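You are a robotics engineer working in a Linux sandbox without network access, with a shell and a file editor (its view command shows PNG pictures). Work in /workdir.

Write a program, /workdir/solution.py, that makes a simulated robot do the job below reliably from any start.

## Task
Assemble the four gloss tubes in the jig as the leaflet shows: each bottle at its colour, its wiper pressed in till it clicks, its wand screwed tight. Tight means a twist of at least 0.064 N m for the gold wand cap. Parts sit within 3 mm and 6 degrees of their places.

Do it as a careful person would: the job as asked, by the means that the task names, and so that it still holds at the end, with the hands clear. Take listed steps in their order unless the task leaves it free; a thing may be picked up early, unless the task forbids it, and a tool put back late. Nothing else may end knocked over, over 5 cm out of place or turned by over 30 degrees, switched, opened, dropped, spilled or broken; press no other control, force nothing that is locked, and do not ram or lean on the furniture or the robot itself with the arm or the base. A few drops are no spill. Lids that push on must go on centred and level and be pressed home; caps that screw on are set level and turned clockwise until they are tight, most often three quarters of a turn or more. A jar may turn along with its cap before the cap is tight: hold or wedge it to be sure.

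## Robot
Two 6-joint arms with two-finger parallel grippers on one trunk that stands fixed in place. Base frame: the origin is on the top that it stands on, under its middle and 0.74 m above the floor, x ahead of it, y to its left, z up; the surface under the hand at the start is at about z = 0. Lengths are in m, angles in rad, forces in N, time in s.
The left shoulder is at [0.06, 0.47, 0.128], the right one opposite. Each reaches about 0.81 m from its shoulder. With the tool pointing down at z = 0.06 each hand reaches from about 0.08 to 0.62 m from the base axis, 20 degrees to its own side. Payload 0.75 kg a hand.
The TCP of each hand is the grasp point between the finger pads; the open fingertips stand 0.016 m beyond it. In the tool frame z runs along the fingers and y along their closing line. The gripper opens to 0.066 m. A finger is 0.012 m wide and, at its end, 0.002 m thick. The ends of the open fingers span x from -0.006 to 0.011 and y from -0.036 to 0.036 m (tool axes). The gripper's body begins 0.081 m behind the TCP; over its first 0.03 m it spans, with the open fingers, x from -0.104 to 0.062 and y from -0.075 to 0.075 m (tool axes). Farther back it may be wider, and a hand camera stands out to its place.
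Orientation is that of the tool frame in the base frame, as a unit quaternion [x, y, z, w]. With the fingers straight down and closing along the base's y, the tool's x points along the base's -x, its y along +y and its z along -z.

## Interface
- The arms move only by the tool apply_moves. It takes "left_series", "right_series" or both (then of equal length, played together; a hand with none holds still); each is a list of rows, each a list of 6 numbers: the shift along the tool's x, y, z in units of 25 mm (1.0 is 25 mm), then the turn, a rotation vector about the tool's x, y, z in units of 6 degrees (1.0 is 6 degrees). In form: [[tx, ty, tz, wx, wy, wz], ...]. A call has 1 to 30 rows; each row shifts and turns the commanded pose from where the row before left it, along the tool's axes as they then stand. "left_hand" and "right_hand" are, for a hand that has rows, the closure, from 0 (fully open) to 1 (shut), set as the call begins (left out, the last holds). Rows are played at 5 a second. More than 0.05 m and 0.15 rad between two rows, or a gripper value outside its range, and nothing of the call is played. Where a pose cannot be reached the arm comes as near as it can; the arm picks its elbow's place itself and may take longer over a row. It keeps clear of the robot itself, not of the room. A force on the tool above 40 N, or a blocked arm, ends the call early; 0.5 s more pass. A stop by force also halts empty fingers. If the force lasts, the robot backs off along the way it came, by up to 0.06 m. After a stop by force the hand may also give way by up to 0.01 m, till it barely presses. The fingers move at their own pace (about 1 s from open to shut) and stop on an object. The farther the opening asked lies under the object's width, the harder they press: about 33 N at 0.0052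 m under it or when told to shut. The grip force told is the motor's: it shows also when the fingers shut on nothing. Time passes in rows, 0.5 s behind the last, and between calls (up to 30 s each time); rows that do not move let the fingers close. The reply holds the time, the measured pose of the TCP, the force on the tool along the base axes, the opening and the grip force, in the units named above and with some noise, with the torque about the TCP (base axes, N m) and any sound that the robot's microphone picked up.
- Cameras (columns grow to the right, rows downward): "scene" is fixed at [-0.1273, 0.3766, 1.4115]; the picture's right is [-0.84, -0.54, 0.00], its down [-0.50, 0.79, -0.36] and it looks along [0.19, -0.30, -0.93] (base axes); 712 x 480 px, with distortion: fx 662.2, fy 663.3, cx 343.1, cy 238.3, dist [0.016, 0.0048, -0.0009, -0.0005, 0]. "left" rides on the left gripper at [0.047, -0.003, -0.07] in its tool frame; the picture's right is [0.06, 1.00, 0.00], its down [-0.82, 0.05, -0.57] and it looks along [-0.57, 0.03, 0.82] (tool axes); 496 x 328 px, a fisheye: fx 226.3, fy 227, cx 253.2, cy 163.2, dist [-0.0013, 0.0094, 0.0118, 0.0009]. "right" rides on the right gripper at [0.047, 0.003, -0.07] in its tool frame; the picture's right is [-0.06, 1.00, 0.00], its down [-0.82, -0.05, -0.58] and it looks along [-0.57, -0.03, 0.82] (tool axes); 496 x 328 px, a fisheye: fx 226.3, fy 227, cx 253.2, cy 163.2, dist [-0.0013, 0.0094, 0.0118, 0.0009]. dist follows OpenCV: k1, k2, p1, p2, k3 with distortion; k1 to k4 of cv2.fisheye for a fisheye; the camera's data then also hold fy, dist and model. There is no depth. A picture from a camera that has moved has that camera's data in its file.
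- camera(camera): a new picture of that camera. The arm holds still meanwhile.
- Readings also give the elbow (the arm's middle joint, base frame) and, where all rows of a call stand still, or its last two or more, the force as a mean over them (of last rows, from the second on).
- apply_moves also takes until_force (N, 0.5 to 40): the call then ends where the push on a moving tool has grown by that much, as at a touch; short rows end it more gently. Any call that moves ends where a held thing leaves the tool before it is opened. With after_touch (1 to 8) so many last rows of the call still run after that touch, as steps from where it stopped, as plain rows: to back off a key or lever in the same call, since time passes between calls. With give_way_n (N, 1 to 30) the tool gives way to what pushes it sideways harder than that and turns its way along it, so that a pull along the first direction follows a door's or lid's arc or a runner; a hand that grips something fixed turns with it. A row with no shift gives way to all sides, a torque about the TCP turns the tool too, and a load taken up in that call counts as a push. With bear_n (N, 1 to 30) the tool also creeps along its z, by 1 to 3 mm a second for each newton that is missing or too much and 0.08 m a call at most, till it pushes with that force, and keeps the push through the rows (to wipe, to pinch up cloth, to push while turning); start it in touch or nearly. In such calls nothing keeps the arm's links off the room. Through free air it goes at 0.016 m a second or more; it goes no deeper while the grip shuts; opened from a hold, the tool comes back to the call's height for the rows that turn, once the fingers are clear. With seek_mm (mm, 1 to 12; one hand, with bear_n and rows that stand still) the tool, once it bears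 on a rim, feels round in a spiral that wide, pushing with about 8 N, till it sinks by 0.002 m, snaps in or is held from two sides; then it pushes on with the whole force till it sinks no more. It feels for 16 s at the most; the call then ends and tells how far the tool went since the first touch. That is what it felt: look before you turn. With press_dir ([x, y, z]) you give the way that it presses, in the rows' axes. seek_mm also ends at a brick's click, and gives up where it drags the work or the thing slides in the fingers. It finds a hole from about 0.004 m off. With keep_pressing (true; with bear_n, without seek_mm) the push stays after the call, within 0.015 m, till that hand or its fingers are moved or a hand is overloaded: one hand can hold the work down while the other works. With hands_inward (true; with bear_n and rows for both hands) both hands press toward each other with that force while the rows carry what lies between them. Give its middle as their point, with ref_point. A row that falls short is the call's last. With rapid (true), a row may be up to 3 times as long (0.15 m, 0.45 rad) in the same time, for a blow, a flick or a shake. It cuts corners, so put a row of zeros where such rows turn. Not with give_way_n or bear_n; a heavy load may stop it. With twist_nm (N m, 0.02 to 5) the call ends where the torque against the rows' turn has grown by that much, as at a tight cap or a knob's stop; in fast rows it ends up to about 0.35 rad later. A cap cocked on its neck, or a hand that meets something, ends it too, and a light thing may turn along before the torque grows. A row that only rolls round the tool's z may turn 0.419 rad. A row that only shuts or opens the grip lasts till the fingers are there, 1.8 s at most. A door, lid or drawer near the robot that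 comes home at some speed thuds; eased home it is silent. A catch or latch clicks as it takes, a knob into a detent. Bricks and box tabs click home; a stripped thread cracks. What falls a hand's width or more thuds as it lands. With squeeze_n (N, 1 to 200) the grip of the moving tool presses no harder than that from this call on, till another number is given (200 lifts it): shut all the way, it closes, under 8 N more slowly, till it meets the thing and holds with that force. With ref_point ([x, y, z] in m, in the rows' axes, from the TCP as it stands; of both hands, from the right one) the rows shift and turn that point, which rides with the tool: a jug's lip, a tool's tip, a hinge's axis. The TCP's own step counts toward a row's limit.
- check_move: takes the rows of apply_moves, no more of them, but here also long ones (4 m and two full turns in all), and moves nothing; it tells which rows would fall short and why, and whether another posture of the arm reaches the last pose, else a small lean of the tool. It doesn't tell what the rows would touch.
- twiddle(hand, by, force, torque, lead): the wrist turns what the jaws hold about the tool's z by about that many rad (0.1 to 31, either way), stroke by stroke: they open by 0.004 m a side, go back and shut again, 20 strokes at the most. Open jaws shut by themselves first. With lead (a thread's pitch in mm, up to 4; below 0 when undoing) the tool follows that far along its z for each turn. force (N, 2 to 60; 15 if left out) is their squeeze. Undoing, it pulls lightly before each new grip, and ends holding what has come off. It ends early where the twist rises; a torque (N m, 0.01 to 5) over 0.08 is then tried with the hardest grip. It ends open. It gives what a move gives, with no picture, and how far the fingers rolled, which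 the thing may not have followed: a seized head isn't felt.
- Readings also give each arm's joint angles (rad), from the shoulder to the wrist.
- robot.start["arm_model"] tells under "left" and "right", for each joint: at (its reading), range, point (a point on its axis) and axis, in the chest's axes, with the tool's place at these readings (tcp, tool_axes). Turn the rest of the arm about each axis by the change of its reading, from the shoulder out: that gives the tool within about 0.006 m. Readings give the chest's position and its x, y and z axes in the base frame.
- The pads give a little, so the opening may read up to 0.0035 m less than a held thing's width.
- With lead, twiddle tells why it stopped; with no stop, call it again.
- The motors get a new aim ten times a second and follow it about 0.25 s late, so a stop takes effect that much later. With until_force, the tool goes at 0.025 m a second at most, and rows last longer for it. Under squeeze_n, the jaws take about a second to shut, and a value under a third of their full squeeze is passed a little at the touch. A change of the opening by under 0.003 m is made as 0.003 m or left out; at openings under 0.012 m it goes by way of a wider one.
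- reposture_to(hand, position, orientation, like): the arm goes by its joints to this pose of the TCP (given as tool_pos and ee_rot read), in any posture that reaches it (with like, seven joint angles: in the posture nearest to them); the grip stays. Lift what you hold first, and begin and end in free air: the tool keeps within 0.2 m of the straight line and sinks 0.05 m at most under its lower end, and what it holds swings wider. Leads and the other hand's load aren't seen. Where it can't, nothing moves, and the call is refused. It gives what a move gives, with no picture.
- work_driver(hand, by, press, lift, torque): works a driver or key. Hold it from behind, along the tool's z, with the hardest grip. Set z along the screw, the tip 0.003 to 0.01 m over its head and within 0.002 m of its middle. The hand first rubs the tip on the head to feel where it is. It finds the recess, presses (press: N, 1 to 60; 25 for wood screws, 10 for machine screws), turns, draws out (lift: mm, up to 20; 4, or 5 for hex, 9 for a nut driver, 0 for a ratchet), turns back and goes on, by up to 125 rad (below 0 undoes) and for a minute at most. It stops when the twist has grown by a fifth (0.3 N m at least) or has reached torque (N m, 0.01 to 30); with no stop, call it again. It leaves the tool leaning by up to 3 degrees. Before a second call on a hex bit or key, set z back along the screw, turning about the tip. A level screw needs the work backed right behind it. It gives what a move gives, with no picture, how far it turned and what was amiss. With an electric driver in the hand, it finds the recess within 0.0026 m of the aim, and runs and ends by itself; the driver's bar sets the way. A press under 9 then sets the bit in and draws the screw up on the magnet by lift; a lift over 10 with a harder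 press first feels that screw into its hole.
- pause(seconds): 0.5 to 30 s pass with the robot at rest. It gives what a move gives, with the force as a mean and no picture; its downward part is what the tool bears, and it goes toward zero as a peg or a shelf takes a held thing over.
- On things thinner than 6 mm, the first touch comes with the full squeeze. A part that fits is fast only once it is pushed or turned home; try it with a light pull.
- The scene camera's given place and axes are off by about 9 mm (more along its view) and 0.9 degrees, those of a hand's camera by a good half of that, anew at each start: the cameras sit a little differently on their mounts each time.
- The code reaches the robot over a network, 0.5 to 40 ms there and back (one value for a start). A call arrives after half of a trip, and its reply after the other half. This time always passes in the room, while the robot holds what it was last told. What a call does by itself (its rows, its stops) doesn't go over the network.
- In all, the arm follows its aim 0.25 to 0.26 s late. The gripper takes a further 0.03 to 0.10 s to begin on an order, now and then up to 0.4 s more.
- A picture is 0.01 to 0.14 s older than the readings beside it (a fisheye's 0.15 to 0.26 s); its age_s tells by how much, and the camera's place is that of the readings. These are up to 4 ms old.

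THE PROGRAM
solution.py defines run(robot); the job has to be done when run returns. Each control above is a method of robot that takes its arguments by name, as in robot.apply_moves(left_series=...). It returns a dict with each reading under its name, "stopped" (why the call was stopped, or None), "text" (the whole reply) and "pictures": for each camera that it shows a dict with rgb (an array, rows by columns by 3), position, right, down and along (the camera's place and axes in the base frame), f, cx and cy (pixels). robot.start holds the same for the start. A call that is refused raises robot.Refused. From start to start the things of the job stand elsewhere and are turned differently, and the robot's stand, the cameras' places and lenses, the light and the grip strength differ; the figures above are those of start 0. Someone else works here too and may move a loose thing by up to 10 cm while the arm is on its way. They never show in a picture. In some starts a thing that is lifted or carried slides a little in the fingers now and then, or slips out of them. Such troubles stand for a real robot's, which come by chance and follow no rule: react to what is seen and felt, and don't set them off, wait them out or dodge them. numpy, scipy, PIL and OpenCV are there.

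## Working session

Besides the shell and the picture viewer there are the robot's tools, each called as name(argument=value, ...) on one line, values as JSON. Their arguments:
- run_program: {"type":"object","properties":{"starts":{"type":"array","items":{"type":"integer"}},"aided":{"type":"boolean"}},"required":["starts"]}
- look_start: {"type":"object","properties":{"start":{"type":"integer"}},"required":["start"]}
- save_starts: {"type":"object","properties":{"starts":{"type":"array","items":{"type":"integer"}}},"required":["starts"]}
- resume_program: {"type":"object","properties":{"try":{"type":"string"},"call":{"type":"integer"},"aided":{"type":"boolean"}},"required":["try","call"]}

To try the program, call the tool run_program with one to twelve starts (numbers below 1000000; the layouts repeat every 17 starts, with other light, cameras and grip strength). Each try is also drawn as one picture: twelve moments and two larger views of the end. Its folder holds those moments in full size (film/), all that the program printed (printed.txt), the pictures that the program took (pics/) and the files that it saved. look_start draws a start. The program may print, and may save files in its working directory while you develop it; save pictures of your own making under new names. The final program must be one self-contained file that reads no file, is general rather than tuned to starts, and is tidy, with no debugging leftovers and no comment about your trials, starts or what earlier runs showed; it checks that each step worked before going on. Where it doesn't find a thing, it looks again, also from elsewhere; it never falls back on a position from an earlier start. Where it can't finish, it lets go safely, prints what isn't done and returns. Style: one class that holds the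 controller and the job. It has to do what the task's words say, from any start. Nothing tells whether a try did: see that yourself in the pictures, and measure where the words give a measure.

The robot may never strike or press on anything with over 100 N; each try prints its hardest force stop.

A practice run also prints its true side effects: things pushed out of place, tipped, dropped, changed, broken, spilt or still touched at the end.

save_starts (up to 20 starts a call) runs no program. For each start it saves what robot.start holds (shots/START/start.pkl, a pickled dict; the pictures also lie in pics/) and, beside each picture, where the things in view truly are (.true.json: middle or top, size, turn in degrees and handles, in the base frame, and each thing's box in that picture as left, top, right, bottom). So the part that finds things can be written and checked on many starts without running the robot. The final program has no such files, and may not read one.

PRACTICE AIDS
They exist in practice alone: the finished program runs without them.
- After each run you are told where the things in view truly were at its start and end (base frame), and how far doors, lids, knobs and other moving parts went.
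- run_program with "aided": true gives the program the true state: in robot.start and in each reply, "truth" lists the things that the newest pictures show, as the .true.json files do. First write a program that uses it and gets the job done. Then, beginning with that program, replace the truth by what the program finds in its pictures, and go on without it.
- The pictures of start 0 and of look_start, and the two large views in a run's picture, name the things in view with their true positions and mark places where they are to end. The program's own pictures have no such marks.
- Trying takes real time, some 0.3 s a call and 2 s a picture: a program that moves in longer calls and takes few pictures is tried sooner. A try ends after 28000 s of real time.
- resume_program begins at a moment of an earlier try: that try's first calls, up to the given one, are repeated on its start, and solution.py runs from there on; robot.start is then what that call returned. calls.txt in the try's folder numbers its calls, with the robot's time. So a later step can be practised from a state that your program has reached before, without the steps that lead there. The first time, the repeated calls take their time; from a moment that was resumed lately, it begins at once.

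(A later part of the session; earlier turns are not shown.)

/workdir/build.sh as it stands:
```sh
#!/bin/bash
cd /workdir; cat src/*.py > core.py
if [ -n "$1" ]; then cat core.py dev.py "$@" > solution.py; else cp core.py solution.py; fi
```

```bash
cd /workdir && cat src/30_vision.py
```

```text
# ---------------------------------------------------------------- pictures

MAT_COLOUR = np.array([0.62, 1.0, 0.82])
# How things look once the mat has its colour: the logs of red and of blue over green, then the spread along and
# across the way from grey to there.
TINTS = {"mat": (-0.48, -0.2, 0.14, 0.06), "plain": (0.0, -0.03, 0.08, 0.06), "purple": (0.6, 0.85, 0.35, 0.14),
         "orange": (0.62, -0.75, 0.4, 0.13), "red": (1.35, 0.1, 0.35, 0.14), "pink": (0.5, 0.2, 0.14, 0.08),
         "gold": (0.22, -1.2, 0.5, 0.16)}
SHADES = np.array([[0.3, 0.59, 0.11], [0.14, -0.12, -0.02], [-0.05, -0.09, 0.14]], "f4").T  # colour edges are less true
CUES = (*COLOURS, "gold", "solid", "bright", "dark", "white")
ONE = 64  # images are kept as small integers, in which this stands for 1


def blur(image, sigma):
    return cv2.GaussianBlur(image, (0, 0), sigma)


def sample(image, pixels):
    """An image's values at pixels in any arrangement; nothing outside it."""
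    flat = pixels.reshape(-1, 2).astype("f4")
    rows = np.resize(flat, (len(flat) // 512 + 1, 512, 2))
    values = cv2.remap(image, rows, None, cv2.INTER_LINEAR, borderMode=cv2.BORDER_CONSTANT)
    values = values.reshape(-1, *image.shape[2:])[:len(flat)]
    return values.reshape(pixels.shape[:-1] + image.shape[2:]) / np.float32(ONE)


def mat_colour(pictures):
    """The colour of the green mat as a camera shows it."""
    rgb = np.vstack([blur(picture["rgb"], 1.5)[::4, ::4].reshape(-1, 3) for picture in pictures]) + 1.0
    green = rgb[(rgb[:, 1] > 1.15 * rgb[:, 0]) & (rgb[:, 1] > rgb[:, 2]) & (rgb[:, 1] > 60)]
    return np.median(green / green[:, 1:2], 0)


def cue_images(rgb):
    """For each cue, how much of it every pixel has."""
    logs = np.log(blur(rgb, 0.8) + 6)
    tint = logs[..., ::2] - logs[..., 1:2]
    odds = {}
    for name, (red, blue, along, across) in TINTS.items():
        way, off = unit(np.array([red, blue], "f4")), tint - np.array([red, blue], "f4")
        odds[name] = (1 + ((off @ way / along) ** 2 + (off[..., ::-1] @ (way * [1, -1]) / across) ** 2) / 6) ** -4
    total = sum(odds.values()) + 0.01
    light = blur(rgb, 0.6).mean(2)
    lit = np.clip(light / 15 - 1.5, 0, 1)
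    cues = {name: odd / total * lit for name, odd in odds.items()}
    level = 1.5 * np.log1p(light / 20)
    glare = np.clip(blur(rgb, 0.6).min(2) / 40 - 3.75, 0, 1)  # pixels this bright have lost their true tint
    cues.update(solid=1 - cues["mat"], bright=level, dark=4 - level,
                white=np.maximum(cues["plain"], glare) + 0.6 * level)
    return np.array([np.clip(cues[name] * ONE + 0.5, 0, 255).astype("u1") for name in CUES])


def picture_of(picture, balance):
    """A picture's lens, its shades in linear light, and its cues."""
    rgb = (picture["rgb"] * balance).astype("f4")
    shades = blur(np.minimum(rgb / 255, 1.4) ** 2.2 @ SHADES, 0.7) * 240 * ONE
    return dict(lens=picture, shades=shades.astype("i2"), cues=cue_images(rgb))


def project(view, points):
    """Where points show in a fisheye picture."""
    lens, T = view.lens, view.pose.astype(points.dtype)
    x, y, z = np.moveaxis((points - T[:3, 3]) @ T[:3, :3], -1, 0)
    radius = np.sqrt(x * x + y * y) + 1e-9
    angle = np.minimum(np.arctan2(radius, z), 1.5)
    scale = angle * np.polyval(np.array([*lens["dist"][::-1], 1], points.dtype), angle * angle) / radius
    return np.stack([x * scale * lens["f"] + lens["cx"], y * scale * lens["fy"] + lens["cy"]], -1)


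def clear_pixels(view, mount, opening):
    """The pixels inside the lens's circle that the fingers don't cover."""
    clear = np.zeros(view.shades.shape[:2], "u1")
    cv2.circle(clear, (round(view.lens["cx"]), round(view.lens["cy"])), 245, ONE, -1)
    clear[:3], clear[-3:], clear[:, :3], clear[:, -3:] = 0, 0, 0, 0
    height, width = clear.shape
    for finger, edge in zip(project(Record(lens=view.lens, pose=mount), finger_corners(opening)), (0, width)):
        for pair in zip(finger, [*finger[1:], [[edge, height], [edge, 0.55 * height]]]):
            cv2.fillConvexPoly(clear, cv2.convexHull(np.vstack(pair).round().astype("i4")), 0)
    return cv2.erode(clear, np.ones((3, 3)))


def hidden(points, eye, things):
    """Which points lie behind (or inside) things, each given as its pieces and its pose."""
    covered = np.zeros(len(points), bool)
    for pieces, T in things:
        ends = (np.vstack([points, eye]) - T[:3, 3]) @ T[:3, :3]
        for piece in pieces:
            heights = ends @ piece.normals.T - piece.levels + 0.3 * MM
            if piece.half[2] > 0.3 * MM and heights.min(0).max() < 0:
                here, there = heights[:-1], heights[-1]
                crossing = here / (here - there + 1e-12)
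                enter = np.where(here > 0, np.where(there > 0, 2, crossing), 0).max(1)
                covered |= enter < np.where(there > 0, crossing, 1).min(1)
    return covered


def outline(view, pieces, T, others=()):
    """Points of the pieces' outlines that a view shows: in the thing's frame, in the picture, the outward directions
    there, and their cues."""
    edges = np.vstack([piece.edges for piece in pieces])
    cues = np.concatenate([[CUES.index(piece.cue)] * len(piece.edges) for piece in pieces if piece.cue])
    sight = spot(inv(T), view.pose[:3, 3]) - edges[:, 0]
    rim = np.sum(sight * edges[:, 2], 1) * np.sum(sight * edges[:, 3], 1) < 0
    edges, cues = edges[rim], cues[rim]
    points = place(T, edges[:, 0])
    pixels = project(view, points)
    along, out = (project(view, points + MM * way @ T[:3, :3].T) - pixels
                  for way in (edges[:, 1], edges[:, 2] + edges[:, 3]))
    normals = unit(along)[:, ::-1] * [1, -1]
    normals *= np.sign(np.sum(normals * out, 1, keepdims=True))
    end_on = np.abs(np.sum(edges[:, 1] * unit(sight[rim]), 1)) > 0.97
    shown = ((sample(view.clear, pixels + 2 * normals) * sample(view.clear, pixels - 2 * normals) > 0.9)
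             & ~end_on & ~hidden(points, view.pose[:3, 3], [(pieces, T), *others]))
    return edges[shown, 0], pixels[shown], normals[shown], cues[shown]


def find_edges(view, pixels, normals, cues, reach):
    """Looks along each outward direction for where the cue falls. Gives the way there, and how clear the edge is."""
    steps = np.arange(-reach - 2, reach + 2.1, 0.5)
    line = pixels[:, None] + steps[:, None] * normals[:, None]
    beside = [line + side * normals[:, None, ::-1] * [1, -1] for side in (-0.7, 0.7)]
    layer = cues[:, None, None] * [0, view.cues.shape[1]]
    cue = sum(sample(view.cues.reshape(-1, view.cues.shape[2]), points + layer) for points in beside) / 2
    shades = sum(sample(view.shades, points) for points in beside) / 2
    clear = sample(view.clear, line)
    fall = (cue[:, 1:-7] - cue[:, 7:-1]) * clear[:, 1:-7] * clear[:, 7:-1]
    slope = norm(shades[:, 3:-5] - shades[:, 5:-3], axis=-1)
    steps = steps[4:-4]
    best = np.argmax(np.clip(fall, 0, 0.6) * np.sqrt(slope) * np.exp(-0.5 * (steps / reach) ** 2), 1)[:, None]
    weights = np.maximum(slope - 0.6 * np.take_along_axis(slope, best, 1), 0) * (np.abs(steps - steps[best]) < 1.6)
    clarity = np.clip(np.take_along_axis(fall, best, 1)[:, 0] / 0.15 - 0.5, 0, 1)
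    return weights @ steps / (weights.sum(1) + 1e-9), clarity * (np.abs(steps[best[:, 0]]) < reach)


def nudged(T, frame, step):
    return frame @ pose(step[..., :3], rot(step[..., 3:])) @ inv(frame) @ T


def fit(views, pieces, T, spread, frame=None, reaches=(6, 4, 3, 2, 2), others=(), sway=0.01):
    """Moves a thing till its outline lies on the pictures' edges.

    It may shift and turn by about `spread`, in the axes of `frame`, and each picture may shift by `sway` pixels.
    The result tells the pose, how well it is known, how many points of the outline show, and what share found an edge.
    """
    frame = pose(T[:3, 3]) if frame is None else frame
    prior = np.diag(np.r_[spread, [sway] * 2 * len(views)] ** -2.0)
    step = np.zeros(len(prior))
    for reach in reaches:
        near = nudged(T, frame, step[:6] + 1e-4 * np.eye(7, 6))
        rows = []
        for view, shift in zip(views, np.eye(len(prior))[6:].reshape(len(views), 2, -1)):
            points, pixels, normals, cues = outline(view, pieces, near[6], others)
            J = normals @ shift
            J[:, :6] = np.sum((project(view, place(near[:6], points)) - pixels) * normals, -1).T / 1e-4
            rows.append((J, *find_edges(view, pixels + shift @ step, normals, cues, reach)))
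        J, gaps, clarity = map(np.concatenate, zip(*rows))
        change = np.zeros(len(prior))
        for scale in np.geomspace(reach / 1.5, max(reach / 4, 0.7), 5):
            weights = 0.5 * clarity / (1 + ((gaps - J @ change) / scale) ** 2) ** 2
            known = J.T @ (J * weights[:, None])
            change = np.linalg.solve(known + prior, J.T @ (weights * gaps) - prior @ step)
        step += change
    found = clarity * (np.abs(gaps - J @ change) < 1.1)
    return Record(pose=nudged(T, frame, step[:6]), known=known[:6, :6], shown=len(gaps),
                  share=found.sum() / (len(gaps) + 5))


def clearest(fits):
    return max(fits, key=lambda found: found.share)


def plan_of(views, points, cues):
    """The cues at points of the room, as a mean over the views that counts the near ones most."""
    total = np.zeros((len(cues) + 1,) + points.shape[:-1], "f4")
    for view in views:
        squares = np.sum((points - view.pose[:3, 3].astype("f4")) ** 2, -1)
        near = squares < 0.42 ** 2
        if near.any():
            pixels = project(view, points[near])
            weight = sample(view.clear, pixels) * (0.04 / squares[near]) ** 3
            total[:, near] += [weight * sample(view.cues[CUES.index(cue)], pixels) for cue in cues] + [weight]
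    return dict(zip(cues, total[:-1] / np.where(total[-1] > 1e-3, total[-1], np.nan)))


def sweep(views, pieces, stances, centre, extent, cell, count):
    """Slides a thing's outline from above over plans of an area, in each stance. Gives the most telling poses."""
    cues = sorted({"solid", *(piece.cue for piece in pieces if piece.cue)})
    rim = int(max(np.abs(place(stances, piece.edges[:, 0])[..., :2]).max(initial=0) for piece in pieces) / cell) + 4
    nx, ny = (np.asarray(extent) / cell).astype(int)
    cells = np.moveaxis(np.mgrid[-nx - rim:nx + rim + 1, -ny - rim:ny + rim + 1, 0:1][..., 0], 0, -1)
    floor = cells * cell + [*centre[:2], 0]
    plans, best, which = {}, np.zeros((2 * nx + 1, 2 * ny + 1), "f4"), 0

    def shifted(cue, point):
        layer = round(point[2] / (2 * cell))
        if layer not in plans:
            plans[layer] = plan_of(views, (floor + UP * layer * 2 * cell).astype("f4"), cues)
        i, j = np.round(point[:2] / cell).astype(int) + rim
        return plans[layer][cue][i:i + 2 * nx + 1, j:j + 2 * ny + 1]

    for number, T in enumerate(stances):
        marks = []
        for piece in pieces:
            edges = piece.edges @ T[:3, :3].T
            edges = edges[(edges[:, 2, 2] > 0.01) != (edges[:, 3, 2] > 0.01)]
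            edges = edges[~hidden(edges[:, 0] + T[:3, 3], T[:3, 3] + 10 * UP, [(pieces, T)])]
            if len(edges) > 7 and np.linalg.eigvalsh(np.cov(edges[:, 0, :2].T))[0] > (1.6 * MM) ** 2:
                edges = edges[np.linspace(0, len(edges) - 1, min(len(edges), 16)).astype(int)]
                points, outward = edges[:, 0] + T[:3, 3], unit((edges[:, 2] + edges[:, 3]) * [1, 1, 0]) * cell * 0.8
                fall = sum(np.fmin(np.fmax(shifted(piece.cue, point - out) - shifted(piece.cue, point + out), 0), 0.5)
                           for point, out in zip(points, outward)) / len(points)
                inside = 0.7 * points[::2] + 0.3 * np.r_[spot(T, piece.middle)[:2], points[:, 2].mean()]
                filling = piece.cue if piece.cue in TINTS else "solid"
                fill = sum(np.fmin(shifted(filling, point), 1) for point in inside) / len(inside)
                marks.append(np.sqrt(fall) * fill)
        score = (sum(marks) / len(marks)) ** 2 * (0.5 + 0.5 * np.min(marks, 0) / (np.max(marks, 0) + 1e-6))
        best, which = np.maximum(score, best), np.where(score > best, number, which)
    peaks = np.argwhere((best == cv2.dilate(best, np.ones((7, 7)))) & (best > 0.04))
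    peaks = sorted(map(tuple, peaks), key=lambda peak: -best[peak])[:count]
    return [(best[peak], pose(floor[rim:, rim:][peak]) @ stances[which[peak]]) for peak in peaks]


def blobs(views, cue, area):
    """The points over an area at which the views agree best that there is much of a colour."""
    axes = [np.arange(*ends, 5 * MM) for ends in (*area.T, (10 * MM, 100 * MM))]
    points = np.stack(np.meshgrid(*axes, indexing="ij"), -1).astype("f4")
    amount = gaussian_filter(np.nan_to_num([plan_of(views, row, [cue])[cue] for row in points]), 1.2)
    peaks = np.argwhere((amount == maximum_filter(amount, 7)) & (amount > 0.25))
    return [(amount[peak], points[peak]) for peak in sorted(map(tuple, peaks), key=lambda peak: -amount[peak])]


def best_views(views, pieces, T, others, count=5):
    """The views that show a thing best."""
    points = place(T, np.vstack([piece.edges[::7, 0] for piece in pieces]))
    worth = [np.mean(sample(view.clear, project(view, points)) * ~hidden(points, view.pose[:3, 3], others))
             / norm(view.pose[:3, 3] - T[:3, 3]) ** 2 for view in views]
    return [views[i] for i in np.argsort(worth)[::-1][:count] if worth[i] > 0]


def best_fit(views, pieces, guesses, spread, point, **options):
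    """The best of the fits from several first guesses, each turning about a point of the thing."""
    return clearest(fit(views, pieces, T, spread, pose(spot(T, point)), **options) for T in guesses)


def fit_mount(hand, views):
    """Where a camera sits on its hand, from the open fingers, which stay put while the background changes."""
    rgb = np.percentile([view.lens["rgb"] for view in views], 80, axis=0)
    view = Record(**picture_of({**views[0].lens, "rgb": rgb}, 1), pose=CAMERA_MOUNT[hand],
                  clear=np.full(rgb.shape[:2], ONE, "u1"))
    pieces, spread = pad_pieces(FULL_OPENING), leeway(5, 5, 5, 0.35, 0.35, 0.35)
    found = clearest(fit([view], pieces, pose(shift), spread, view.pose, (12, 8, 5, 3, 2, 2))
                     for shift in grid(*[(-6 * MM, 0, 6 * MM)] * 3))
    return Record(pose=inv(found.pose) @ view.pose, weight=root(found.known + np.diag(spread ** -2)))


def sight_jig(view, centre, extent):
    """The jig as a single picture shows it to its camera, or None."""
    for _, T in sweep([view], SHAPES["jig"], yaws(5), centre, extent, 6 * MM, 1):
        found = fit([view], SHAPES["jig"], T, leeway(15, 15, 15, 4, 4, 4), reaches=(10, 7, 5, 3, 2, 2))
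        if found.share > 0.7 and found.shown > 100:
            doubt = inv(found.known + np.eye(6)) + np.diag(leeway(0.3, 0.3, 0.3, 0.1, 0.1, 0.1)) ** 2
            return Record(hand=view.hand, joints=view.joints, camera=view.pose, pose=found.pose,
                          weight=root(inv(doubt)), worth=found.share * found.shown)
    return None


def adjust(sightings, mounts):
    """The joints' offsets, the cameras' mounts and the jig's pose that agree best with all sightings of the jig.

    Also tells for each hand how many of its sightings agree with them.
    """
    def unpack(x):
        arms = {hand: (y[:6], mounts[hand].pose @ pose(y[6:9], rot(y[9:])))
                for hand, y in zip(SIDE, x[3:].reshape(2, 12))}
        return arms, pose([x[0], x[1], 0], turn(Z, x[2]))

    def misses(x):
        (arms, jig), rows = unpack(x), []
        for seen in sightings:
            offset, mount = arms[seen.hand]
            T = seen.camera @ inv(forward(seen.hand, seen.joints + offset) @ mount) @ jig
            rows.append(seen.weight @ np.r_[T[:3, 3] - seen.pose[:3, 3], rotvec(T[:3, :3] @ seen.pose[:3, :3].T)])
        for hand, y in zip(SIDE, x[3:].reshape(2, 12)):
            rows += [y[:6] / [0.02, 0.02, 0.02, 0.06, 0.03, 0.06], mounts[hand].weight @ y[6:]]
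        return np.concatenate(rows)

    T = max(sightings, key=lambda seen: seen.worth).pose
    guess = np.r_[T[:2, 3], np.arctan2(T[1, 0], T[0, 0]), np.zeros(24)]
    result = least_squares(misses, guess, loss="soft_l1", x_scale=0.01)
    agreeing = [seen.hand for seen, miss in zip(sightings, result.fun.reshape(-1, 6)) if norm(miss) < 7]
    return *unpack(result.x), {hand: agreeing.count(hand) for hand in SIDE}
```

```bash
cd /workdir && ./build.sh && python3 -m py_compile solution.py && cp solution.py sol_024.py && md5sum solution.py && wc -l solution.py && grep -nE "truth|open\(|pickle|start[0-9]|TODO|debug" solution.py; awk 'length>120' solution.py | wc -l
```

```text
53b2a92dcc51182a963ce9208e309dc9  solution.py
1777 solution.py
0
```

run_program(starts=[95,96,97,98,99,100,101,102,103,104])

```text
start 95: the program ran to its end; ended at 1366 s after 1110 calls; force stops 0; side effects: none; picture: runs/024_start95/film.png
truly, at the start (base frame, m): capping jig middle [0.318, 0.023, 0.017], turned -90.0 degrees; pink gloss bottle middle [0.445, 0.148, 0.037], turned -85.0 degrees; red gloss bottle middle [0.306, 0.294, 0.043], turned -90.0 degrees; orange gloss bottle middle [0.306, 0.23, 0.043], turned -90.0 degrees; purple gloss bottle middle [0.37, 0.294, 0.043], turned -90.0 degrees; neck wiper middle [0.235, -0.181, 0.006], turned 16.0 degrees; gold wand cap middle [0.341, -0.142, 0.011], turned -33.0 degrees; neck wiper middle [0.191, -0.357, 0.006], turned -24.0 degrees; gold wand cap middle [0.445, -0.219, 0.01], turned 177.0 degrees; neck wiper middle [0.21, -0.225, 0.006], turned -49.0 degrees; gold wand cap middle [0.463, -0.304, 0.011], turned 79.0 degrees; neck wiper middle [0.205, -0.32, 0.006], turned 56.0 degrees; gold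 wand cap middle [0.427, -0.111, 0.01], turned 100.0 degrees; wand rack middle [0.338, -0.248, 0.034], turned -90.0 degrees; bottle board middle [0.338, 0.262, 0.008], turned -90.0 degrees; black air hose middle [0.493, -0.345, 0.004]
truly, at the end (base frame, m): capping jig middle [0.318, 0.023, 0.017], turned -90.0 degrees; pink gloss bottle middle [0.326, 0.11, 0.047], turned -90.0 degrees; red gloss bottle middle [0.326, 0.052, 0.047], turned 179.0 degrees; orange gloss bottle middle [0.326, -0.006, 0.047], turned -91.0 degrees; purple gloss bottle middle [0.326, -0.064, 0.047], turned -180.0 degrees; gold wand cap middle [0.326, 0.11, 0.061], turned -122.0 degrees; gold wand cap middle [0.326, -0.006, 0.061], turned 178.0 degrees; gold wand cap middle [0.326, -0.064, 0.061], turned 66.0 degrees; gold wand cap middle [0.326, 0.052, 0.061], turned -151.0 degrees; bottle board middle [0.336, 0.263, 0.008], turned -90.0 degrees; wand rack middle [0.338, -0.248, 0.034], turned -90.0 degrees; blue air hose middle [0.493, 0.391, 0.004]; black hose plug middle [0.471, -0.457, 0.007], turned 0.0 degrees; black air hose middle [0.493, -0.345, 0.004]; black hose plug middle [0.515, -0.457, 0.007], turned 0.0 degrees; blue hose plug middle [0.515, 0.502, 0.007], turned -180.0 degrees
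Setback: the purple bottle doesn't go in
The purple tube is finished.
The orange tube is finished.
The red tube is finished.
The pink tube is finished.

start 96: the program ran to its end; ended at 1211 s after 906 calls; force stops 0; side effects: none; picture: runs/024_start96/film.png
truly, at the start (base frame, m): capping jig middle [0.168, 0.073, 0.017], turned -90.0 degrees; pink gloss bottle middle [0.223, 0.282, 0.043], turned -87.0 degrees; red gloss bottle middle [-0.056, 0.32, 0.037], turned -115.0 degrees; orange gloss bottle middle [0.069, 0.208, 0.037], turned 131.0 degrees; purple gloss bottle middle [0.219, 0.346, 0.043], turned -87.0 degrees; neck wiper middle [0.07, -0.051, 0.006], turned 44.0 degrees; gold wand cap middle [0.111, 0.175, 0.01], turned 47.0 degrees; neck wiper middle [0.153, -0.172, 0.014], turned -90.0 degrees; gold wand cap middle [0.34, -0.247, 0.011], turned 28.0 degrees; neck wiper middle [0.068, -0.185, 0.006], turned 71.0 degrees; gold wand cap middle [0.087, -0.11, 0.01], turned -12.0 degrees; neck wiper middle [0.064, -0.294, 0.006], turned -155.0 degrees; gold wand cap middle [0.214, -0.352, 0.01], turned -4.0 degrees; gloss tube leaflet middle [0.431, 0.089, 0.133], turned -85.0 degrees; wand rack middle [0.188, -0.198, 0.034], turned -90.0 degrees; black air hose middle [0.343, -0.295, 0.004]
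truly, at the end (base frame, m): capping jig middle [0.168, 0.073, 0.017], turned -90.0 degrees; pink gloss bottle middle [0.176, 0.16, 0.047], turned -91.0 degrees; red gloss bottle middle [0.176, 0.102, 0.047], turned -91.0 degrees; orange gloss bottle middle [0.176, 0.044, 0.047], turned 180.0 degrees; purple gloss bottle middle [0.176, -0.014, 0.047], turned -91.0 degrees; gold wand cap middle [0.176, -0.014, 0.061], turned 43.0 degrees; gold wand cap middle [0.176, 0.044, 0.061], turned -155.0 degrees; gold wand cap middle [0.176, 0.16, 0.061], turned 173.0 degrees; gold wand cap middle [0.176, 0.102, 0.061], turned -48.0 degrees; black hose plug middle [0.321, -0.407, 0.007], turned 0.0 degrees; bottle board middle [0.189, 0.312, 0.008], turned -86.0 degrees; black air hose middle [0.343, -0.295, 0.004]; blue air hose middle [0.343, 0.441, 0.004]; black hose plug middle [0.365, -0.407, 0.007], turned 0.0 degrees; wand rack middle [0.188, -0.198, 0.034], turned -90.0 degrees; black hose plug middle [0.406, -0.407, 0.007], turned 0.0 degrees
The purple tube is finished.
The orange tube is finished.
The red tube is finished.
The pink tube is finished.

start 97: the program ran to its end; ended at 1271 s after 930 calls; force stops 0; side effects: none; picture: runs/024_start97/film.png
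truly, at the start (base frame, m): capping jig middle [0.268, 0.023, 0.017], turned -90.0 degrees; pink gloss bottle middle [0.347, 0.118, 0.037], turned 178.0 degrees; red gloss bottle middle [0.256, 0.294, 0.043], turned -90.0 degrees; orange gloss bottle middle [0.145, 0.072, 0.037], turned 76.0 degrees; purple gloss bottle middle [0.32, 0.294, 0.043], turned -90.0 degrees; neck wiper middle [0.278, -0.201, 0.014], turned 88.0 degrees; gold wand cap middle [0.274, -0.116, 0.011], turned 99.0 degrees; neck wiper middle [0.236, -0.258, 0.014], turned 34.0 degrees; gold wand cap middle [0.356, -0.314, 0.011], turned -6.0 degrees; neck wiper middle [0.18, -0.279, 0.006], turned -133.0 degrees; gold wand cap middle [0.352, -0.379, 0.01], turned 18.0 degrees; neck wiper middle [0.264, -0.338, 0.014], turned 77.0 degrees; gold wand cap middle [0.182, -0.161, 0.01], turned -128.0 degrees; gloss tube leaflet middle [0.527, 0.003, 0.133], turned -105.0 degrees; wand rack middle [0.288, -0.248, 0.034], turned -90.0 degrees; bottle board middle [0.288, 0.262, 0.008], turned -90.0 degrees
truly, at the end (base frame, m): capping jig middle [0.268, 0.023, 0.017], turned -90.0 degrees; pink gloss bottle middle [0.276, 0.11, 0.047], turned 179.0 degrees; red gloss bottle middle [0.276, 0.052, 0.047], turned -90.0 degrees; orange gloss bottle middle [0.276, -0.006, 0.047], turned 89.0 degrees; purple gloss bottle middle [0.276, -0.064, 0.047], turned 179.0 degrees; gold wand cap middle [0.276, 0.052, 0.061], turned 94.0 degrees; gold wand cap middle [0.276, 0.11, 0.061], turned -116.0 degrees; gold wand cap middle [0.276, -0.006, 0.061], turned -130.0 degrees; gold wand cap middle [0.276, -0.064, 0.061], turned 74.0 degrees; wand rack middle [0.288, -0.248, 0.034], turned -90.0 degrees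; bottle board middle [0.287, 0.262, 0.008], turned -90.0 degrees; blue air hose middle [0.443, 0.391, 0.004]; black air hose middle [0.443, -0.345, 0.004]; black hose plug middle [0.421, -0.457, 0.007], turned 0.0 degrees; blue hose plug middle [0.421, 0.502, 0.007], turned 180.0 degrees; black hose plug middle [0.465, -0.457, 0.007], turned 0.0 degrees
The purple tube is finished.
The orange tube is finished.
The red tube is finished.
The pink tube is finished.

start 98: the program ran to its end; ended at 1309 s after 962 calls; force stops 0; side effects: none; picture: runs/024_start98/film.png
truly, at the start (base frame, m): capping jig middle [0.218, 0.023, 0.017], turned -90.0 degrees; pink gloss bottle middle [0.308, 0.246, 0.043], turned -54.0 degrees; red gloss bottle middle [0.01, 0.299, 0.037], turned -157.0 degrees; orange gloss bottle middle [0.07, 0.191, 0.037], turned -175.0 degrees; purple gloss bottle middle [0.271, 0.298, 0.043], turned -54.0 degrees; neck wiper middle [0.041, -0.155, 0.006], turned -134.0 degrees; gold wand cap middle [0.308, -0.265, 0.01], turned 99.0 degrees; neck wiper middle [0.123, -0.278, 0.006], turned -175.0 degrees; gold wand cap middle [0.281, -0.026, 0.01], turned -118.0 degrees; neck wiper middle [0.08, -0.325, 0.006], turned -18.0 degrees; gold wand cap middle [0.288, -0.409, 0.011], turned -88.0 degrees; neck wiper middle [0.144, -0.33, 0.006], turned 175.0 degrees; gold wand cap middle [0.193, -0.119, 0.011], turned 101.0 degrees; wand rack middle [0.238, -0.248, 0.034], turned -90.0 degrees; blue hose plug middle [0.415, 0.502, 0.007], turned -180.0 degrees; blue hose plug middle [0.371, 0.502, 0.007], turned 180.0 degrees
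truly, at the end (base frame, m): capping jig middle [0.218, 0.023, 0.017], turned -90.0 degrees; pink gloss bottle middle [0.226, 0.11, 0.047], turned -91.0 degrees; red gloss bottle middle [0.226, 0.052, 0.047], turned 179.0 degrees; orange gloss bottle middle [0.226, -0.006, 0.047], turned 179.0 degrees; purple gloss bottle middle [0.226, -0.064, 0.047], turned -91.0 degrees; gold wand cap middle [0.226, 0.11, 0.061], turned -144.0 degrees; gold wand cap middle [0.226, -0.064, 0.061], turned 64.0 degrees; gold wand cap middle [0.226, -0.006, 0.061], turned -122.0 degrees; gold wand cap middle [0.226, 0.052, 0.061], turned -68.0 degrees; wand rack middle [0.238, -0.248, 0.034], turned -90.0 degrees; bottle board middle [0.263, 0.254, 0.008], turned -53.0 degrees; blue air hose middle [0.393, 0.391, 0.004]; black air hose middle [0.393, -0.345, 0.004]; black hose plug middle [0.371, -0.457, 0.007], turned 0.0 degrees; blue hose plug middle [0.371, 0.502, 0.007], turned 180.0 degrees; black hose plug middle [0.415, -0.457, 0.007], turned 0.0 degrees
The purple tube is finished.
The orange tube is finished.
The red tube is finished.
The pink tube is finished.

start 99: the program ran to its end; ended at 1411 s after 1007 calls; force stops 0; side effects: none; picture: runs/024_start99/film.png
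truly, at the start (base frame, m): capping jig middle [0.218, 0.073, 0.017], turned -90.0 degrees; pink gloss bottle middle [0.331, 0.205, 0.037], turned 47.0 degrees; red gloss bottle middle [0.195, 0.358, 0.043], turned -92.0 degrees; orange gloss bottle middle [0.193, 0.294, 0.043], turned -92.0 degrees; purple gloss bottle middle [0.259, 0.356, 0.043], turned -92.0 degrees; neck wiper middle [0.036, -0.095, 0.006], turned -31.0 degrees; gold wand cap middle [0.322, -0.155, 0.01], turned -117.0 degrees; neck wiper middle [0.029, -0.239, 0.006], turned 150.0 degrees; gold wand cap middle [0.381, -0.209, 0.011], turned -108.0 degrees; neck wiper middle [0.19, -0.184, 0.014], turned -54.0 degrees; gold wand cap middle [0.306, 0.003, 0.01], turned -100.0 degrees; neck wiper middle [0.13, -0.33, 0.006], turned -61.0 degrees; gold wand cap middle [0.249, -0.134, 0.018], turned -90.0 degrees; wand rack middle [0.238, -0.198, 0.034], turned -90.0 degrees; gloss tube leaflet middle [0.496, 0.055, 0.133], turned -85.0 degrees; black air hose middle [0.393, -0.295, 0.004]
truly, at the end (base frame, m): capping jig middle [0.218, 0.073, 0.017], turned -90.0 degrees; pink gloss bottle middle [0.226, 0.16, 0.047], turned -1.0 degrees; red gloss bottle middle [0.226, 0.102, 0.047], turned -91.0 degrees; orange gloss bottle middle [0.226, 0.044, 0.047], turned -91.0 degrees; purple gloss bottle middle [0.226, -0.014, 0.047], turned -91.0 degrees; gold wand cap middle [0.226, 0.044, 0.061], turned -47.0 degrees; gold wand cap middle [0.226, 0.102, 0.061], turned 171.0 degrees; gold wand cap middle [0.226, -0.014, 0.061], turned 38.0 degrees; gold wand cap middle [0.226, 0.16, 0.061], turned -129.0 degrees; bottle board middle [0.226, 0.325, 0.008], turned -92.0 degrees; black hose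 plug middle [0.371, -0.407, 0.007], turned 0.0 degrees; wand rack middle [0.238, -0.198, 0.034], turned -90.0 degrees; blue air hose middle [0.393, 0.44, 0.004]; black air hose middle [0.393, -0.295, 0.004]; black hose plug middle [0.415, -0.407, 0.007], turned 0.0 degrees; black hose plug middle [0.456, -0.407, 0.007], turned 0.0 degrees
Setback: the wand may have slid in the fingers
Setback: the wand doesn't show straight in the pink tube
Setback: the wand doesn't show straight in the pink tube
The purple tube is finished.
The orange tube is finished.
The red tube is finished.
The pink tube is finished.

start 100: the program ran to its end; ended at 1265 s after 951 calls; force stops 0; side effects: none; picture: runs/024_start100/film.png
truly, at the start (base frame, m): capping jig middle [0.218, 0.023, 0.017], turned -90.0 degrees; pink gloss bottle middle [0.319, 0.191, 0.037], turned -113.0 degrees; red gloss bottle middle [0.184, 0.297, 0.043], turned -83.0 degrees; orange gloss bottle middle [0.191, 0.234, 0.043], turned -83.0 degrees; purple gloss bottle middle [0.247, 0.305, 0.043], turned -83.0 degrees; neck wiper middle [0.146, -0.174, 0.006], turned -155.0 degrees; gold wand cap middle [0.304, 0.05, 0.01], turned 83.0 degrees; neck wiper middle [0.208, -0.205, 0.014], turned -134.0 degrees; gold wand cap middle [0.248, -0.164, 0.018], turned 72.0 degrees; neck wiper middle [0.111, -0.216, 0.006], turned -161.0 degrees; gold wand cap middle [0.231, -0.352, 0.011], turned -129.0 degrees; neck wiper middle [0.084, -0.349, 0.006], turned -102.0 degrees; gold wand cap middle [0.311, -0.336, 0.011], turned 150.0 degrees; gloss tube leaflet middle [0.494, 0.037, 0.133], turned -87.0 degrees; wand rack middle [0.238, -0.248, 0.034], turned -90.0 degrees;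 black air hose middle [0.393, -0.345, 0.004]
truly, at the end (base frame, m): capping jig middle [0.218, 0.023, 0.017], turned -90.0 degrees; pink gloss bottle middle [0.226, 0.11, 0.047], turned -90.0 degrees; red gloss bottle middle [0.226, 0.052, 0.047], turned -91.0 degrees; orange gloss bottle middle [0.226, -0.006, 0.047], turned -91.0 degrees; purple gloss bottle middle [0.226, -0.064, 0.047], turned 179.0 degrees; gold wand cap middle [0.226, -0.006, 0.061], turned -12.0 degrees; gold wand cap middle [0.226, 0.11, 0.061], turned 161.0 degrees; gold wand cap middle [0.226, -0.064, 0.061], turned -150.0 degrees; gold wand cap middle [0.226, 0.052, 0.061], turned -54.0 degrees; wand rack middle [0.24, -0.247, 0.034], turned -91.0 degrees; bottle board middle [0.219, 0.27, 0.008], turned -83.0 degrees; blue air hose middle [0.393, 0.39, 0.004]; black air hose middle [0.393, -0.345, 0.004]; black hose plug middle [0.371, -0.457, 0.007], turned 0.0 degrees; blue hose plug middle [0.371, 0.502, 0.007], turned 180.0 degrees; black hose plug middle [0.415, -0.457, 0.007], turned 0.0 degrees
Setback: the wiper is not where it was
The purple tube is finished.
The orange tube is finished.
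The red tube is finished.
The pink tube is finished.

start 101: the program ran to its end; ended at 1234 s after 933 calls; force stops 0; side effects: none; picture: runs/024_start101/film.png
truly, at the start (base frame, m): capping jig middle [0.268, 0.073, 0.017], turned -90.0 degrees; pink gloss bottle middle [0.364, 0.163, 0.037], turned 87.0 degrees; red gloss bottle middle [0.159, 0.359, 0.037], turned 19.0 degrees; orange gloss bottle middle [0.119, 0.154, 0.037], turned -103.0 degrees; purple gloss bottle middle [0.322, 0.348, 0.043], turned -93.0 degrees; neck wiper middle [0.26, -0.145, 0.014], turned -109.0 degrees; gold wand cap middle [0.228, -0.115, 0.015], turned 169.0 degrees; neck wiper middle [0.123, -0.289, 0.006], turned -116.0 degrees; gold wand cap middle [0.27, -0.07, 0.01], turned 173.0 degrees; neck wiper middle [0.182, -0.215, 0.006], turned -85.0 degrees; gold wand cap middle [0.36, 0.074, 0.01], turned -113.0 degrees; neck wiper middle [0.167, -0.274, 0.006], turned 77.0 degrees; gold wand cap middle [0.297, -0.32, 0.019], turned -167.0 degrees; gloss tube leaflet middle [0.528, 0.048, 0.133], turned -89.0 degrees; wand rack middle [0.288, -0.198, 0.034], turned -90.0 degrees; black air hose middle [0.443, -0.295, 0.004]
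truly, at the end (base frame, m): capping jig middle [0.268, 0.073, 0.017], turned -90.0 degrees; pink gloss bottle middle [0.276, 0.16, 0.047], turned 89.0 degrees; red gloss bottle middle [0.276, 0.102, 0.047], turned -91.0 degrees; orange gloss bottle middle [0.276, 0.044, 0.047], turned -91.0 degrees; purple gloss bottle middle [0.276, -0.014, 0.047], turned 179.0 degrees; gold wand cap middle [0.276, 0.044, 0.061], turned -91.0 degrees; gold wand cap middle [0.276, 0.16, 0.061], turned -159.0 degrees; gold wand cap middle [0.276, -0.014, 0.061], turned 148.0 degrees; gold wand cap middle [0.276, 0.102, 0.061], turned -159.0 degrees; bottle board middle [0.289, 0.318, 0.008], turned -92.0 degrees; wand rack middle [0.288, -0.198, 0.034], turned -90.0 degrees; black hose plug middle [0.421, -0.407, 0.007], turned 0.0 degrees; blue air hose middle [0.443, 0.441, 0.004]; black air hose middle [0.443, -0.295, 0.004]; blue hose plug middle [0.421, 0.552, 0.007], turned 180.0 degrees; blue air hose middle [0.528, 0.441, 0.004]
The purple tube is finished.
The orange tube is finished.
The red tube is finished.
The pink tube is finished.

start 102: the program ran to its end; ended at 1280 s after 971 calls; force stops 0; side effects: none; picture: runs/024_start102/film.png
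truly, at the start (base frame, m): capping jig middle [0.318, 0.023, 0.017], turned -90.0 degrees; pink gloss bottle middle [0.382, 0.236, 0.043], turned -86.0 degrees; red gloss bottle middle [0.236, 0.378, 0.037], turned -124.0 degrees; orange gloss bottle middle [0.121, 0.184, 0.037], turned -49.0 degrees; purple gloss bottle middle [0.378, 0.3, 0.043], turned -86.0 degrees; neck wiper middle [0.232, -0.13, 0.006], turned -175.0 degrees; gold wand cap middle [0.453, 0.038, 0.011], turned -47.0 degrees; neck wiper middle [0.213, -0.211, 0.006], turned 19.0 degrees; gold wand cap middle [0.254, -0.407, 0.011], turned -107.0 degrees; neck wiper middle [0.13, -0.359, 0.006], turned 173.0 degrees; gold wand cap middle [0.438, -0.17, 0.011], turned -150.0 degrees; neck wiper middle [0.254, -0.297, 0.006], turned -138.0 degrees; gold wand cap middle [0.448, -0.388, 0.011], turned -139.0 degrees; wand rack middle [0.338, -0.248, 0.034], turned -90.0 degrees; black air hose middle [0.493, -0.345, 0.004]; gloss tube leaflet middle [0.584, 0.02, 0.133], turned -87.0 degrees
truly, at the end (base frame, m): capping jig middle [0.318, 0.023, 0.017], turned -90.0 degrees; pink gloss bottle middle [0.326, 0.11, 0.047], turned -91.0 degrees; red gloss bottle middle [0.326, 0.052, 0.047], turned -91.0 degrees; orange gloss bottle middle [0.326, -0.006, 0.047], turned 0.0 degrees; purple gloss bottle middle [0.326, -0.064, 0.047], turned 179.0 degrees; gold wand cap middle [0.326, -0.064, 0.061], turned 170.0 degrees; gold wand cap middle [0.326, -0.006, 0.061], turned 154.0 degrees; gold wand cap middle [0.326, 0.11, 0.061], turned 169.0 degrees; gold wand cap middle [0.326, 0.052, 0.061], turned 174.0 degrees; wand rack middle [0.338, -0.248, 0.034], turned -90.0 degrees; bottle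 board middle [0.346, 0.266, 0.008], turned -86.0 degrees; blue air hose middle [0.493, 0.39, 0.004]; black hose plug middle [0.471, -0.457, 0.007], turned 0.0 degrees; black air hose middle [0.493, -0.345, 0.004]; blue hose plug middle [0.471, 0.502, 0.007], turned 180.0 degrees; black hose plug middle [0.515, -0.457, 0.007], turned 0.0 degrees
The purple tube is finished.
The orange tube is finished.
The red tube is finished.
The pink tube is finished.

start 103: the program ran to its end; ended at 1219 s after 940 calls; force stops 0; side effects: none; picture: runs/024_start103/film.png
truly, at the start (base frame, m): capping jig middle [0.268, 0.073, 0.017], turned -90.0 degrees; pink gloss bottle middle [0.319, 0.282, 0.043], turned -95.0 degrees; red gloss bottle middle [0.16, 0.344, 0.037], turned 138.0 degrees; orange gloss bottle middle [0.131, 0.113, 0.037], turned 90.0 degrees; purple gloss bottle middle [0.324, 0.346, 0.043], turned -95.0 degrees; neck wiper middle [0.187, -0.089, 0.006], turned -141.0 degrees; gold wand cap middle [0.374, -0.282, 0.011], turned -143.0 degrees; neck wiper middle [0.158, -0.194, 0.006], turned -57.0 degrees; gold wand cap middle [0.35, -0.035, 0.011], turned -14.0 degrees; neck wiper middle [0.199, -0.238, 0.006], turned -110.0 degrees; gold wand cap middle [0.407, -0.266, 0.011], turned 67.0 degrees; neck wiper middle [0.212, -0.334, 0.006], turned -154.0 degrees; gold wand cap middle [0.377, -0.154, 0.01], turned 129.0 degrees; gloss tube leaflet middle [0.518, 0.072, 0.133], turned -90.0 degrees; wand rack middle [0.288, -0.198, 0.034], turned -90.0 degrees; black air hose middle [0.443, -0.295, 0.004]
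truly, at the end (base frame, m): capping jig middle [0.268, 0.073, 0.017], turned -90.0 degrees; pink gloss bottle middle [0.276, 0.16, 0.047], turned -91.0 degrees; red gloss bottle middle [0.276, 0.102, 0.047], turned 179.0 degrees; orange gloss bottle middle [0.276, 0.044, 0.047], turned 89.0 degrees; purple gloss bottle middle [0.276, -0.014, 0.047], turned 179.0 degrees; gold wand cap middle [0.276, -0.014, 0.061], turned -70.0 degrees; gold wand cap middle [0.276, 0.044, 0.061], turned 172.0 degrees; gold wand cap middle [0.276, 0.16, 0.061], turned 20.0 degrees; gold wand cap middle [0.276, 0.102, 0.061], turned -151.0 degrees; bottle board middle [0.289, 0.317, 0.008], turned -95.0 degrees; wand rack middle [0.288, -0.198, 0.034], turned -90.0 degrees; black hose plug middle [0.421, -0.407, 0.007], turned 0.0 degrees; blue air hose middle [0.443, 0.44, 0.004]; black air hose middle [0.443, -0.295, 0.004]; black hose plug middle [0.465, -0.407, 0.007], turned 0.0 degrees; blue hose plug middle [0.421, 0.552, 0.007], turned 180.0 degrees
The purple tube is finished.
The orange tube is finished.
The red tube is finished.
The pink tube is finished.

start 104: the program ran to its end; ended at 1210 s after 923 calls; force stops 0; side effects: none; picture: runs/024_start104/film.png
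truly, at the start (base frame, m): capping jig middle [0.268, 0.073, 0.017], turned -90.0 degrees; pink gloss bottle middle [0.393, 0.17, 0.037], turned -35.0 degrees; red gloss bottle middle [0.257, 0.358, 0.043], turned -95.0 degrees; orange gloss bottle middle [0.251, 0.295, 0.043], turned -95.0 degrees; purple gloss bottle middle [0.321, 0.353, 0.043], turned -95.0 degrees; neck wiper middle [0.083, -0.139, 0.006], turned -16.0 degrees; gold wand cap middle [0.307, -0.344, 0.011], turned 157.0 degrees; neck wiper middle [0.146, -0.232, 0.006], turned -161.0 degrees; gold wand cap middle [0.37, -0.164, 0.01], turned -78.0 degrees; neck wiper middle [0.115, -0.279, 0.006], turned 179.0 degrees; gold wand cap middle [0.223, -0.359, 0.01], turned -174.0 degrees; neck wiper middle [0.187, -0.205, 0.006], turned -102.0 degrees; gold wand cap middle [0.124, -0.081, 0.01], turned 71.0 degrees; gloss tube leaflet middle [0.557, 0.053, 0.133], turned -95.0 degrees; wand rack middle [0.288, -0.198, 0.034], turned -90.0 degrees; black air hose middle [0.443, -0.295, 0.004]
truly, at the end (base frame, m): capping jig middle [0.268, 0.073, 0.017], turned -90.0 degrees; pink gloss bottle middle [0.276, 0.16, 0.047], turned -91.0 degrees; red gloss bottle middle [0.276, 0.102, 0.047], turned -90.0 degrees; orange gloss bottle middle [0.276, 0.044, 0.047], turned -90.0 degrees; purple gloss bottle middle [0.276, -0.014, 0.047], turned 179.0 degrees; gold wand cap middle [0.276, 0.102, 0.061], turned -143.0 degrees; gold wand cap middle [0.276, 0.16, 0.061], turned 156.0 degrees; gold wand cap middle [0.276, 0.044, 0.061], turned -150.0 degrees; gold wand cap middle [0.276, -0.014, 0.061], turned -156.0 degrees; bottle board middle [0.285, 0.324, 0.008], turned -95.0 degrees; wand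 rack middle [0.288, -0.198, 0.034], turned -90.0 degrees; black hose plug middle [0.421, -0.407, 0.007], turned 0.0 degrees; blue air hose middle [0.443, 0.441, 0.004]; black air hose middle [0.443, -0.295, 0.004]; black hose plug middle [0.465, -0.407, 0.007], turned 0.0 degrees; blue hose plug middle [0.421, 0.552, 0.007], turned 180.0 degrees
The purple tube is finished.
The orange tube is finished.
The red tube is finished.
The pink tube is finished.
```

```bash
cd /workdir; cat b2.py; cat b5.py | head -20; ls runs/024_start99/pics | wc -l; ls runs/024_start99/pics | tail -130 | tr '\n' ' '
```

```text
import sys,glob,json,numpy as np
def pics(run):
    F=sorted((f for f in glob.glob('runs/%s/pics/*.png'%run) if '/000_' not in f),key=lambda f:int(f.split('/')[-1].split('_')[0]))
    C=[l.split() for l in open('runs/%s/calls.txt'%run) if 'camera' in l]
    assert len(F)==len(C)
    return [(int(c[0]),float(c[1]),f) for c,f in zip(C,F)]
if __name__=='__main__':
    for c,t,f in pics(sys.argv[1]):
        if int(sys.argv[2])<=c<=int(sys.argv[3]):
            j=json.load(open(f[:-3]+'json')); print(c,t,f.split('/')[-1],np.round(np.array(j['position'])*1e3))
import glob,pickle,numpy as np
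from numpy.linalg import norm
out=[]
for d in sorted(glob.glob('runs/018_start*')+glob.glob('runs/020_start*')):
    log=pickle.load(open(d+'/log.pkl','rb')); L=[l.split() for l in open(d+'/dev.txt') if len(l.split())>3]
    for i,e in enumerate(log):
        if e[0]=='apply_moves':
            h='left' if 'left_series' in e[1] else 'right'; F=np.array(e[2][h+'_ft_force'])
            if norm(F)>22:
                ctx=[l[3] for l in L if int(l[0])<i and l[3] in('take','put_down','press','screw','lower')]
                out.append((round(norm(F)),d[5:],i,ctx[-1] if ctx else '',F.round().tolist()))
out.sort(reverse=True)
import collections; print(collections.Counter(o[3] for o in out))
for o in out[:14]: print(o)
print([o for o in out if o[3]!='press'][:14])
280
407_right.json 407_right.png 420_left.json 420_left.png 423_left.json 423_left.png 432_left.json 432_left.png 436_left.json 436_left.png 444_left.json 444_left.png 447_left.json 447_left.png 457_left.json 457_left.png 460_left.json 460_left.png 470_left.json 470_left.png 473_left.json 473_left.png 476_left.json 476_left.png 494_left.json 494_left.png 498_right.json 498_right.png 503_right.json 503_right.png 512_right.json 512_right.png 515_right.json 515_right.png 518_right.json 518_right.png 533_right.json 533_right.png 536_right.json 536_right.png 541_right.json 541_right.png 552_right.json 552_right.png 564_left.json 564_left.png 569_left.json 569_left.png 584_left.json 584_left.png 587_left.json 587_left.png 590_left.json 590_left.png 609_left.json 609_left.png 615_right.json 615_right.png 618_right.json 618_right.png 629_right.json 629_right.png 643_left.json 643_left.png 646_left.json 646_left.png 656_left.json 656_left.png 659_left.json 659_left.png 662_left.json 662_left.png 666_left.json 666_left.png 669_left.json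 669_left.png 673_left.json 673_left.png 676_left.json 676_left.png 695_left.json 695_left.png 698_left.json 698_left.png 701_left.json 701_left.png 709_left.json 709_left.png 780_left.json 780_left.png 783_left.json 783_left.png 786_left.json 786_left.png 857_left.json 857_left.png 860_left.json 860_left.png 863_left.json 863_left.png 930_left.json 930_left.png 933_left.json 933_left.png 937_left.json 937_left.png 940_left.json 940_left.png 943_left.json 943_left.png 946_left.json 946_left.png 949_left.json 949_left.png 952_left.json 952_left.png 956_left.json 956_left.png 966_left.json 966_left.png 969_left.json 969_left.png 972_left.json 972_left.png 989_left.json 989_left.png 992_left.json 992_left.png 995_left.json 995_left.png 
```

View /workdir/runs/024_start99/film.png

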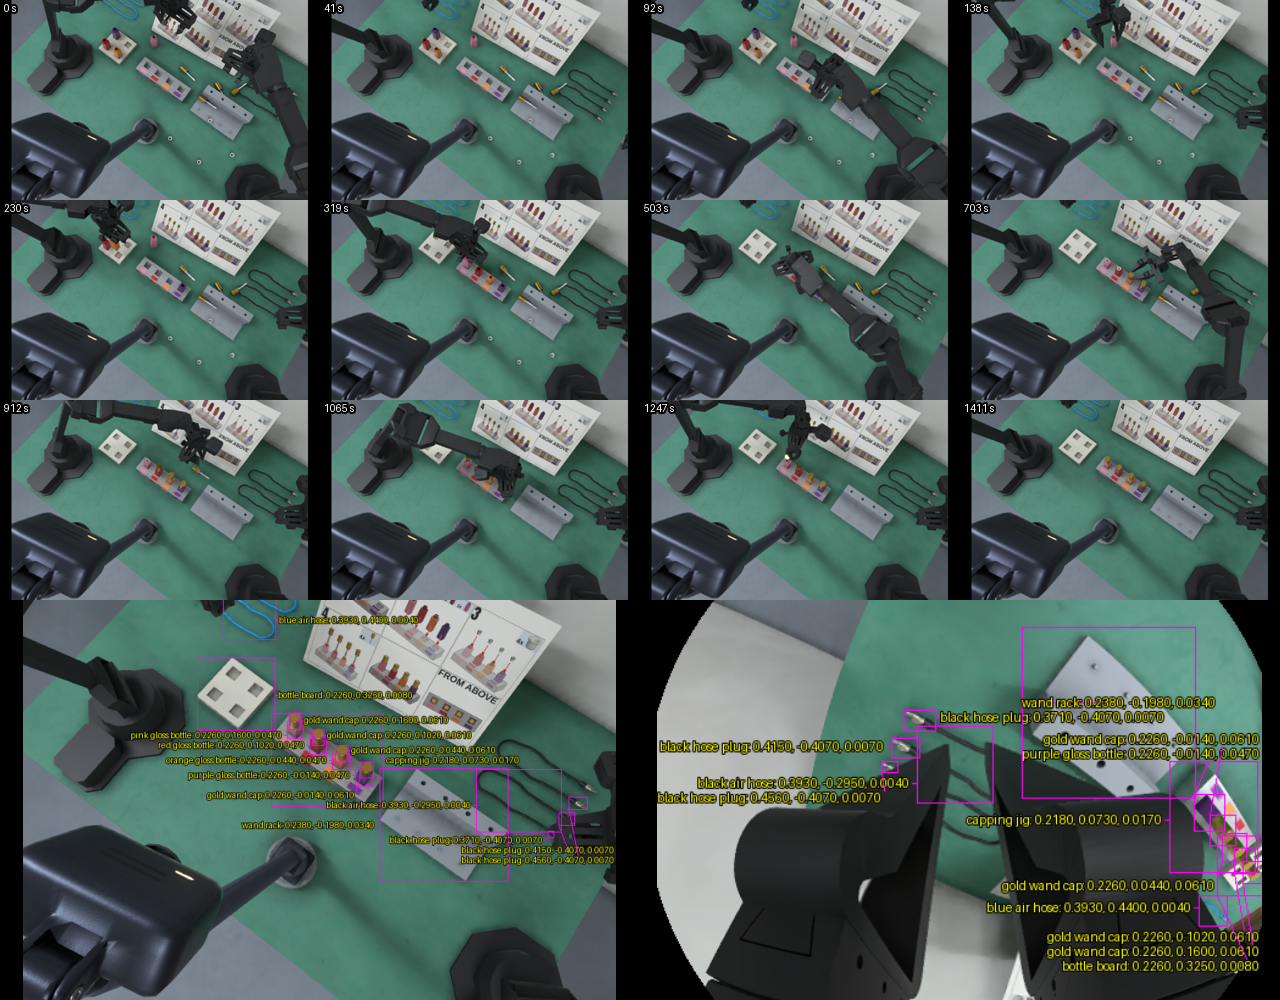

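```bash
cd /workdir && cat > b8.py <<'EOF'
import sys,cv2,numpy as np,glob
run=sys.argv[1]; ims=[]
for n in sys.argv[2:]:
    f=glob.glob('runs/%s/pics/%s_*.png'%(run,n))[0]; im=cv2.imread(f); cv2.putText(im,n,(5,20),0,.7,(0,255,255),2); ims.append(im)
while len(ims)%3: ims.append(0*ims[0])
cv2.imwrite('viz/sheet_b8.png',np.vstack([np.hstack(ims[i:i+3]) for i in range(0,len(ims),3)]))
EOF
python3 b8.py 024_start99 662 666 669 673 676 695 933 937 940 952 956 966; python3 b2.py 024_start99 660 1000
```

```text
728 1080.3 780_left.png [173. -15. 214.]
731 1087.2 783_left.png [176.  60. 214.]
734 1092.2 786_left.png [178.  61. 194.]
804 1157.3 857_left.png [176.  49. 213.]
807 1163.7 860_left.png [179. 117. 213.]
810 1169.1 863_left.png [179. 117. 197.]
876 1232.6 930_left.png [175.  98. 217.]
879 1239.1 933_left.png [175. 152. 213.]
882 1247.1 937_left.png [244. 186. 209.]
885 1253.2 940_left.png [267. 225. 230.]
888 1256.1 943_left.png [140. 188. 228.]
891 1259.1 946_left.png [178.  66. 224.]
894 1262.3 949_left.png [301. 101. 225.]
897 1281.8 952_left.png [164. 170. 250.]
901 1289.0 956_left.png [163. 170. 196.]
911 1300.0 966_left.png [177. 151. 280.]
914 1303.3 969_left.png [178. 153. 276.]
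917 1311.2 972_left.png [178. 151. 241.]
933 1330.4 989_left.png [179. 150. 219.]
936 1337.2 992_left.png [182. 127. 219.]
939 1342.8 995_left.png [182. 128. 197.]
```

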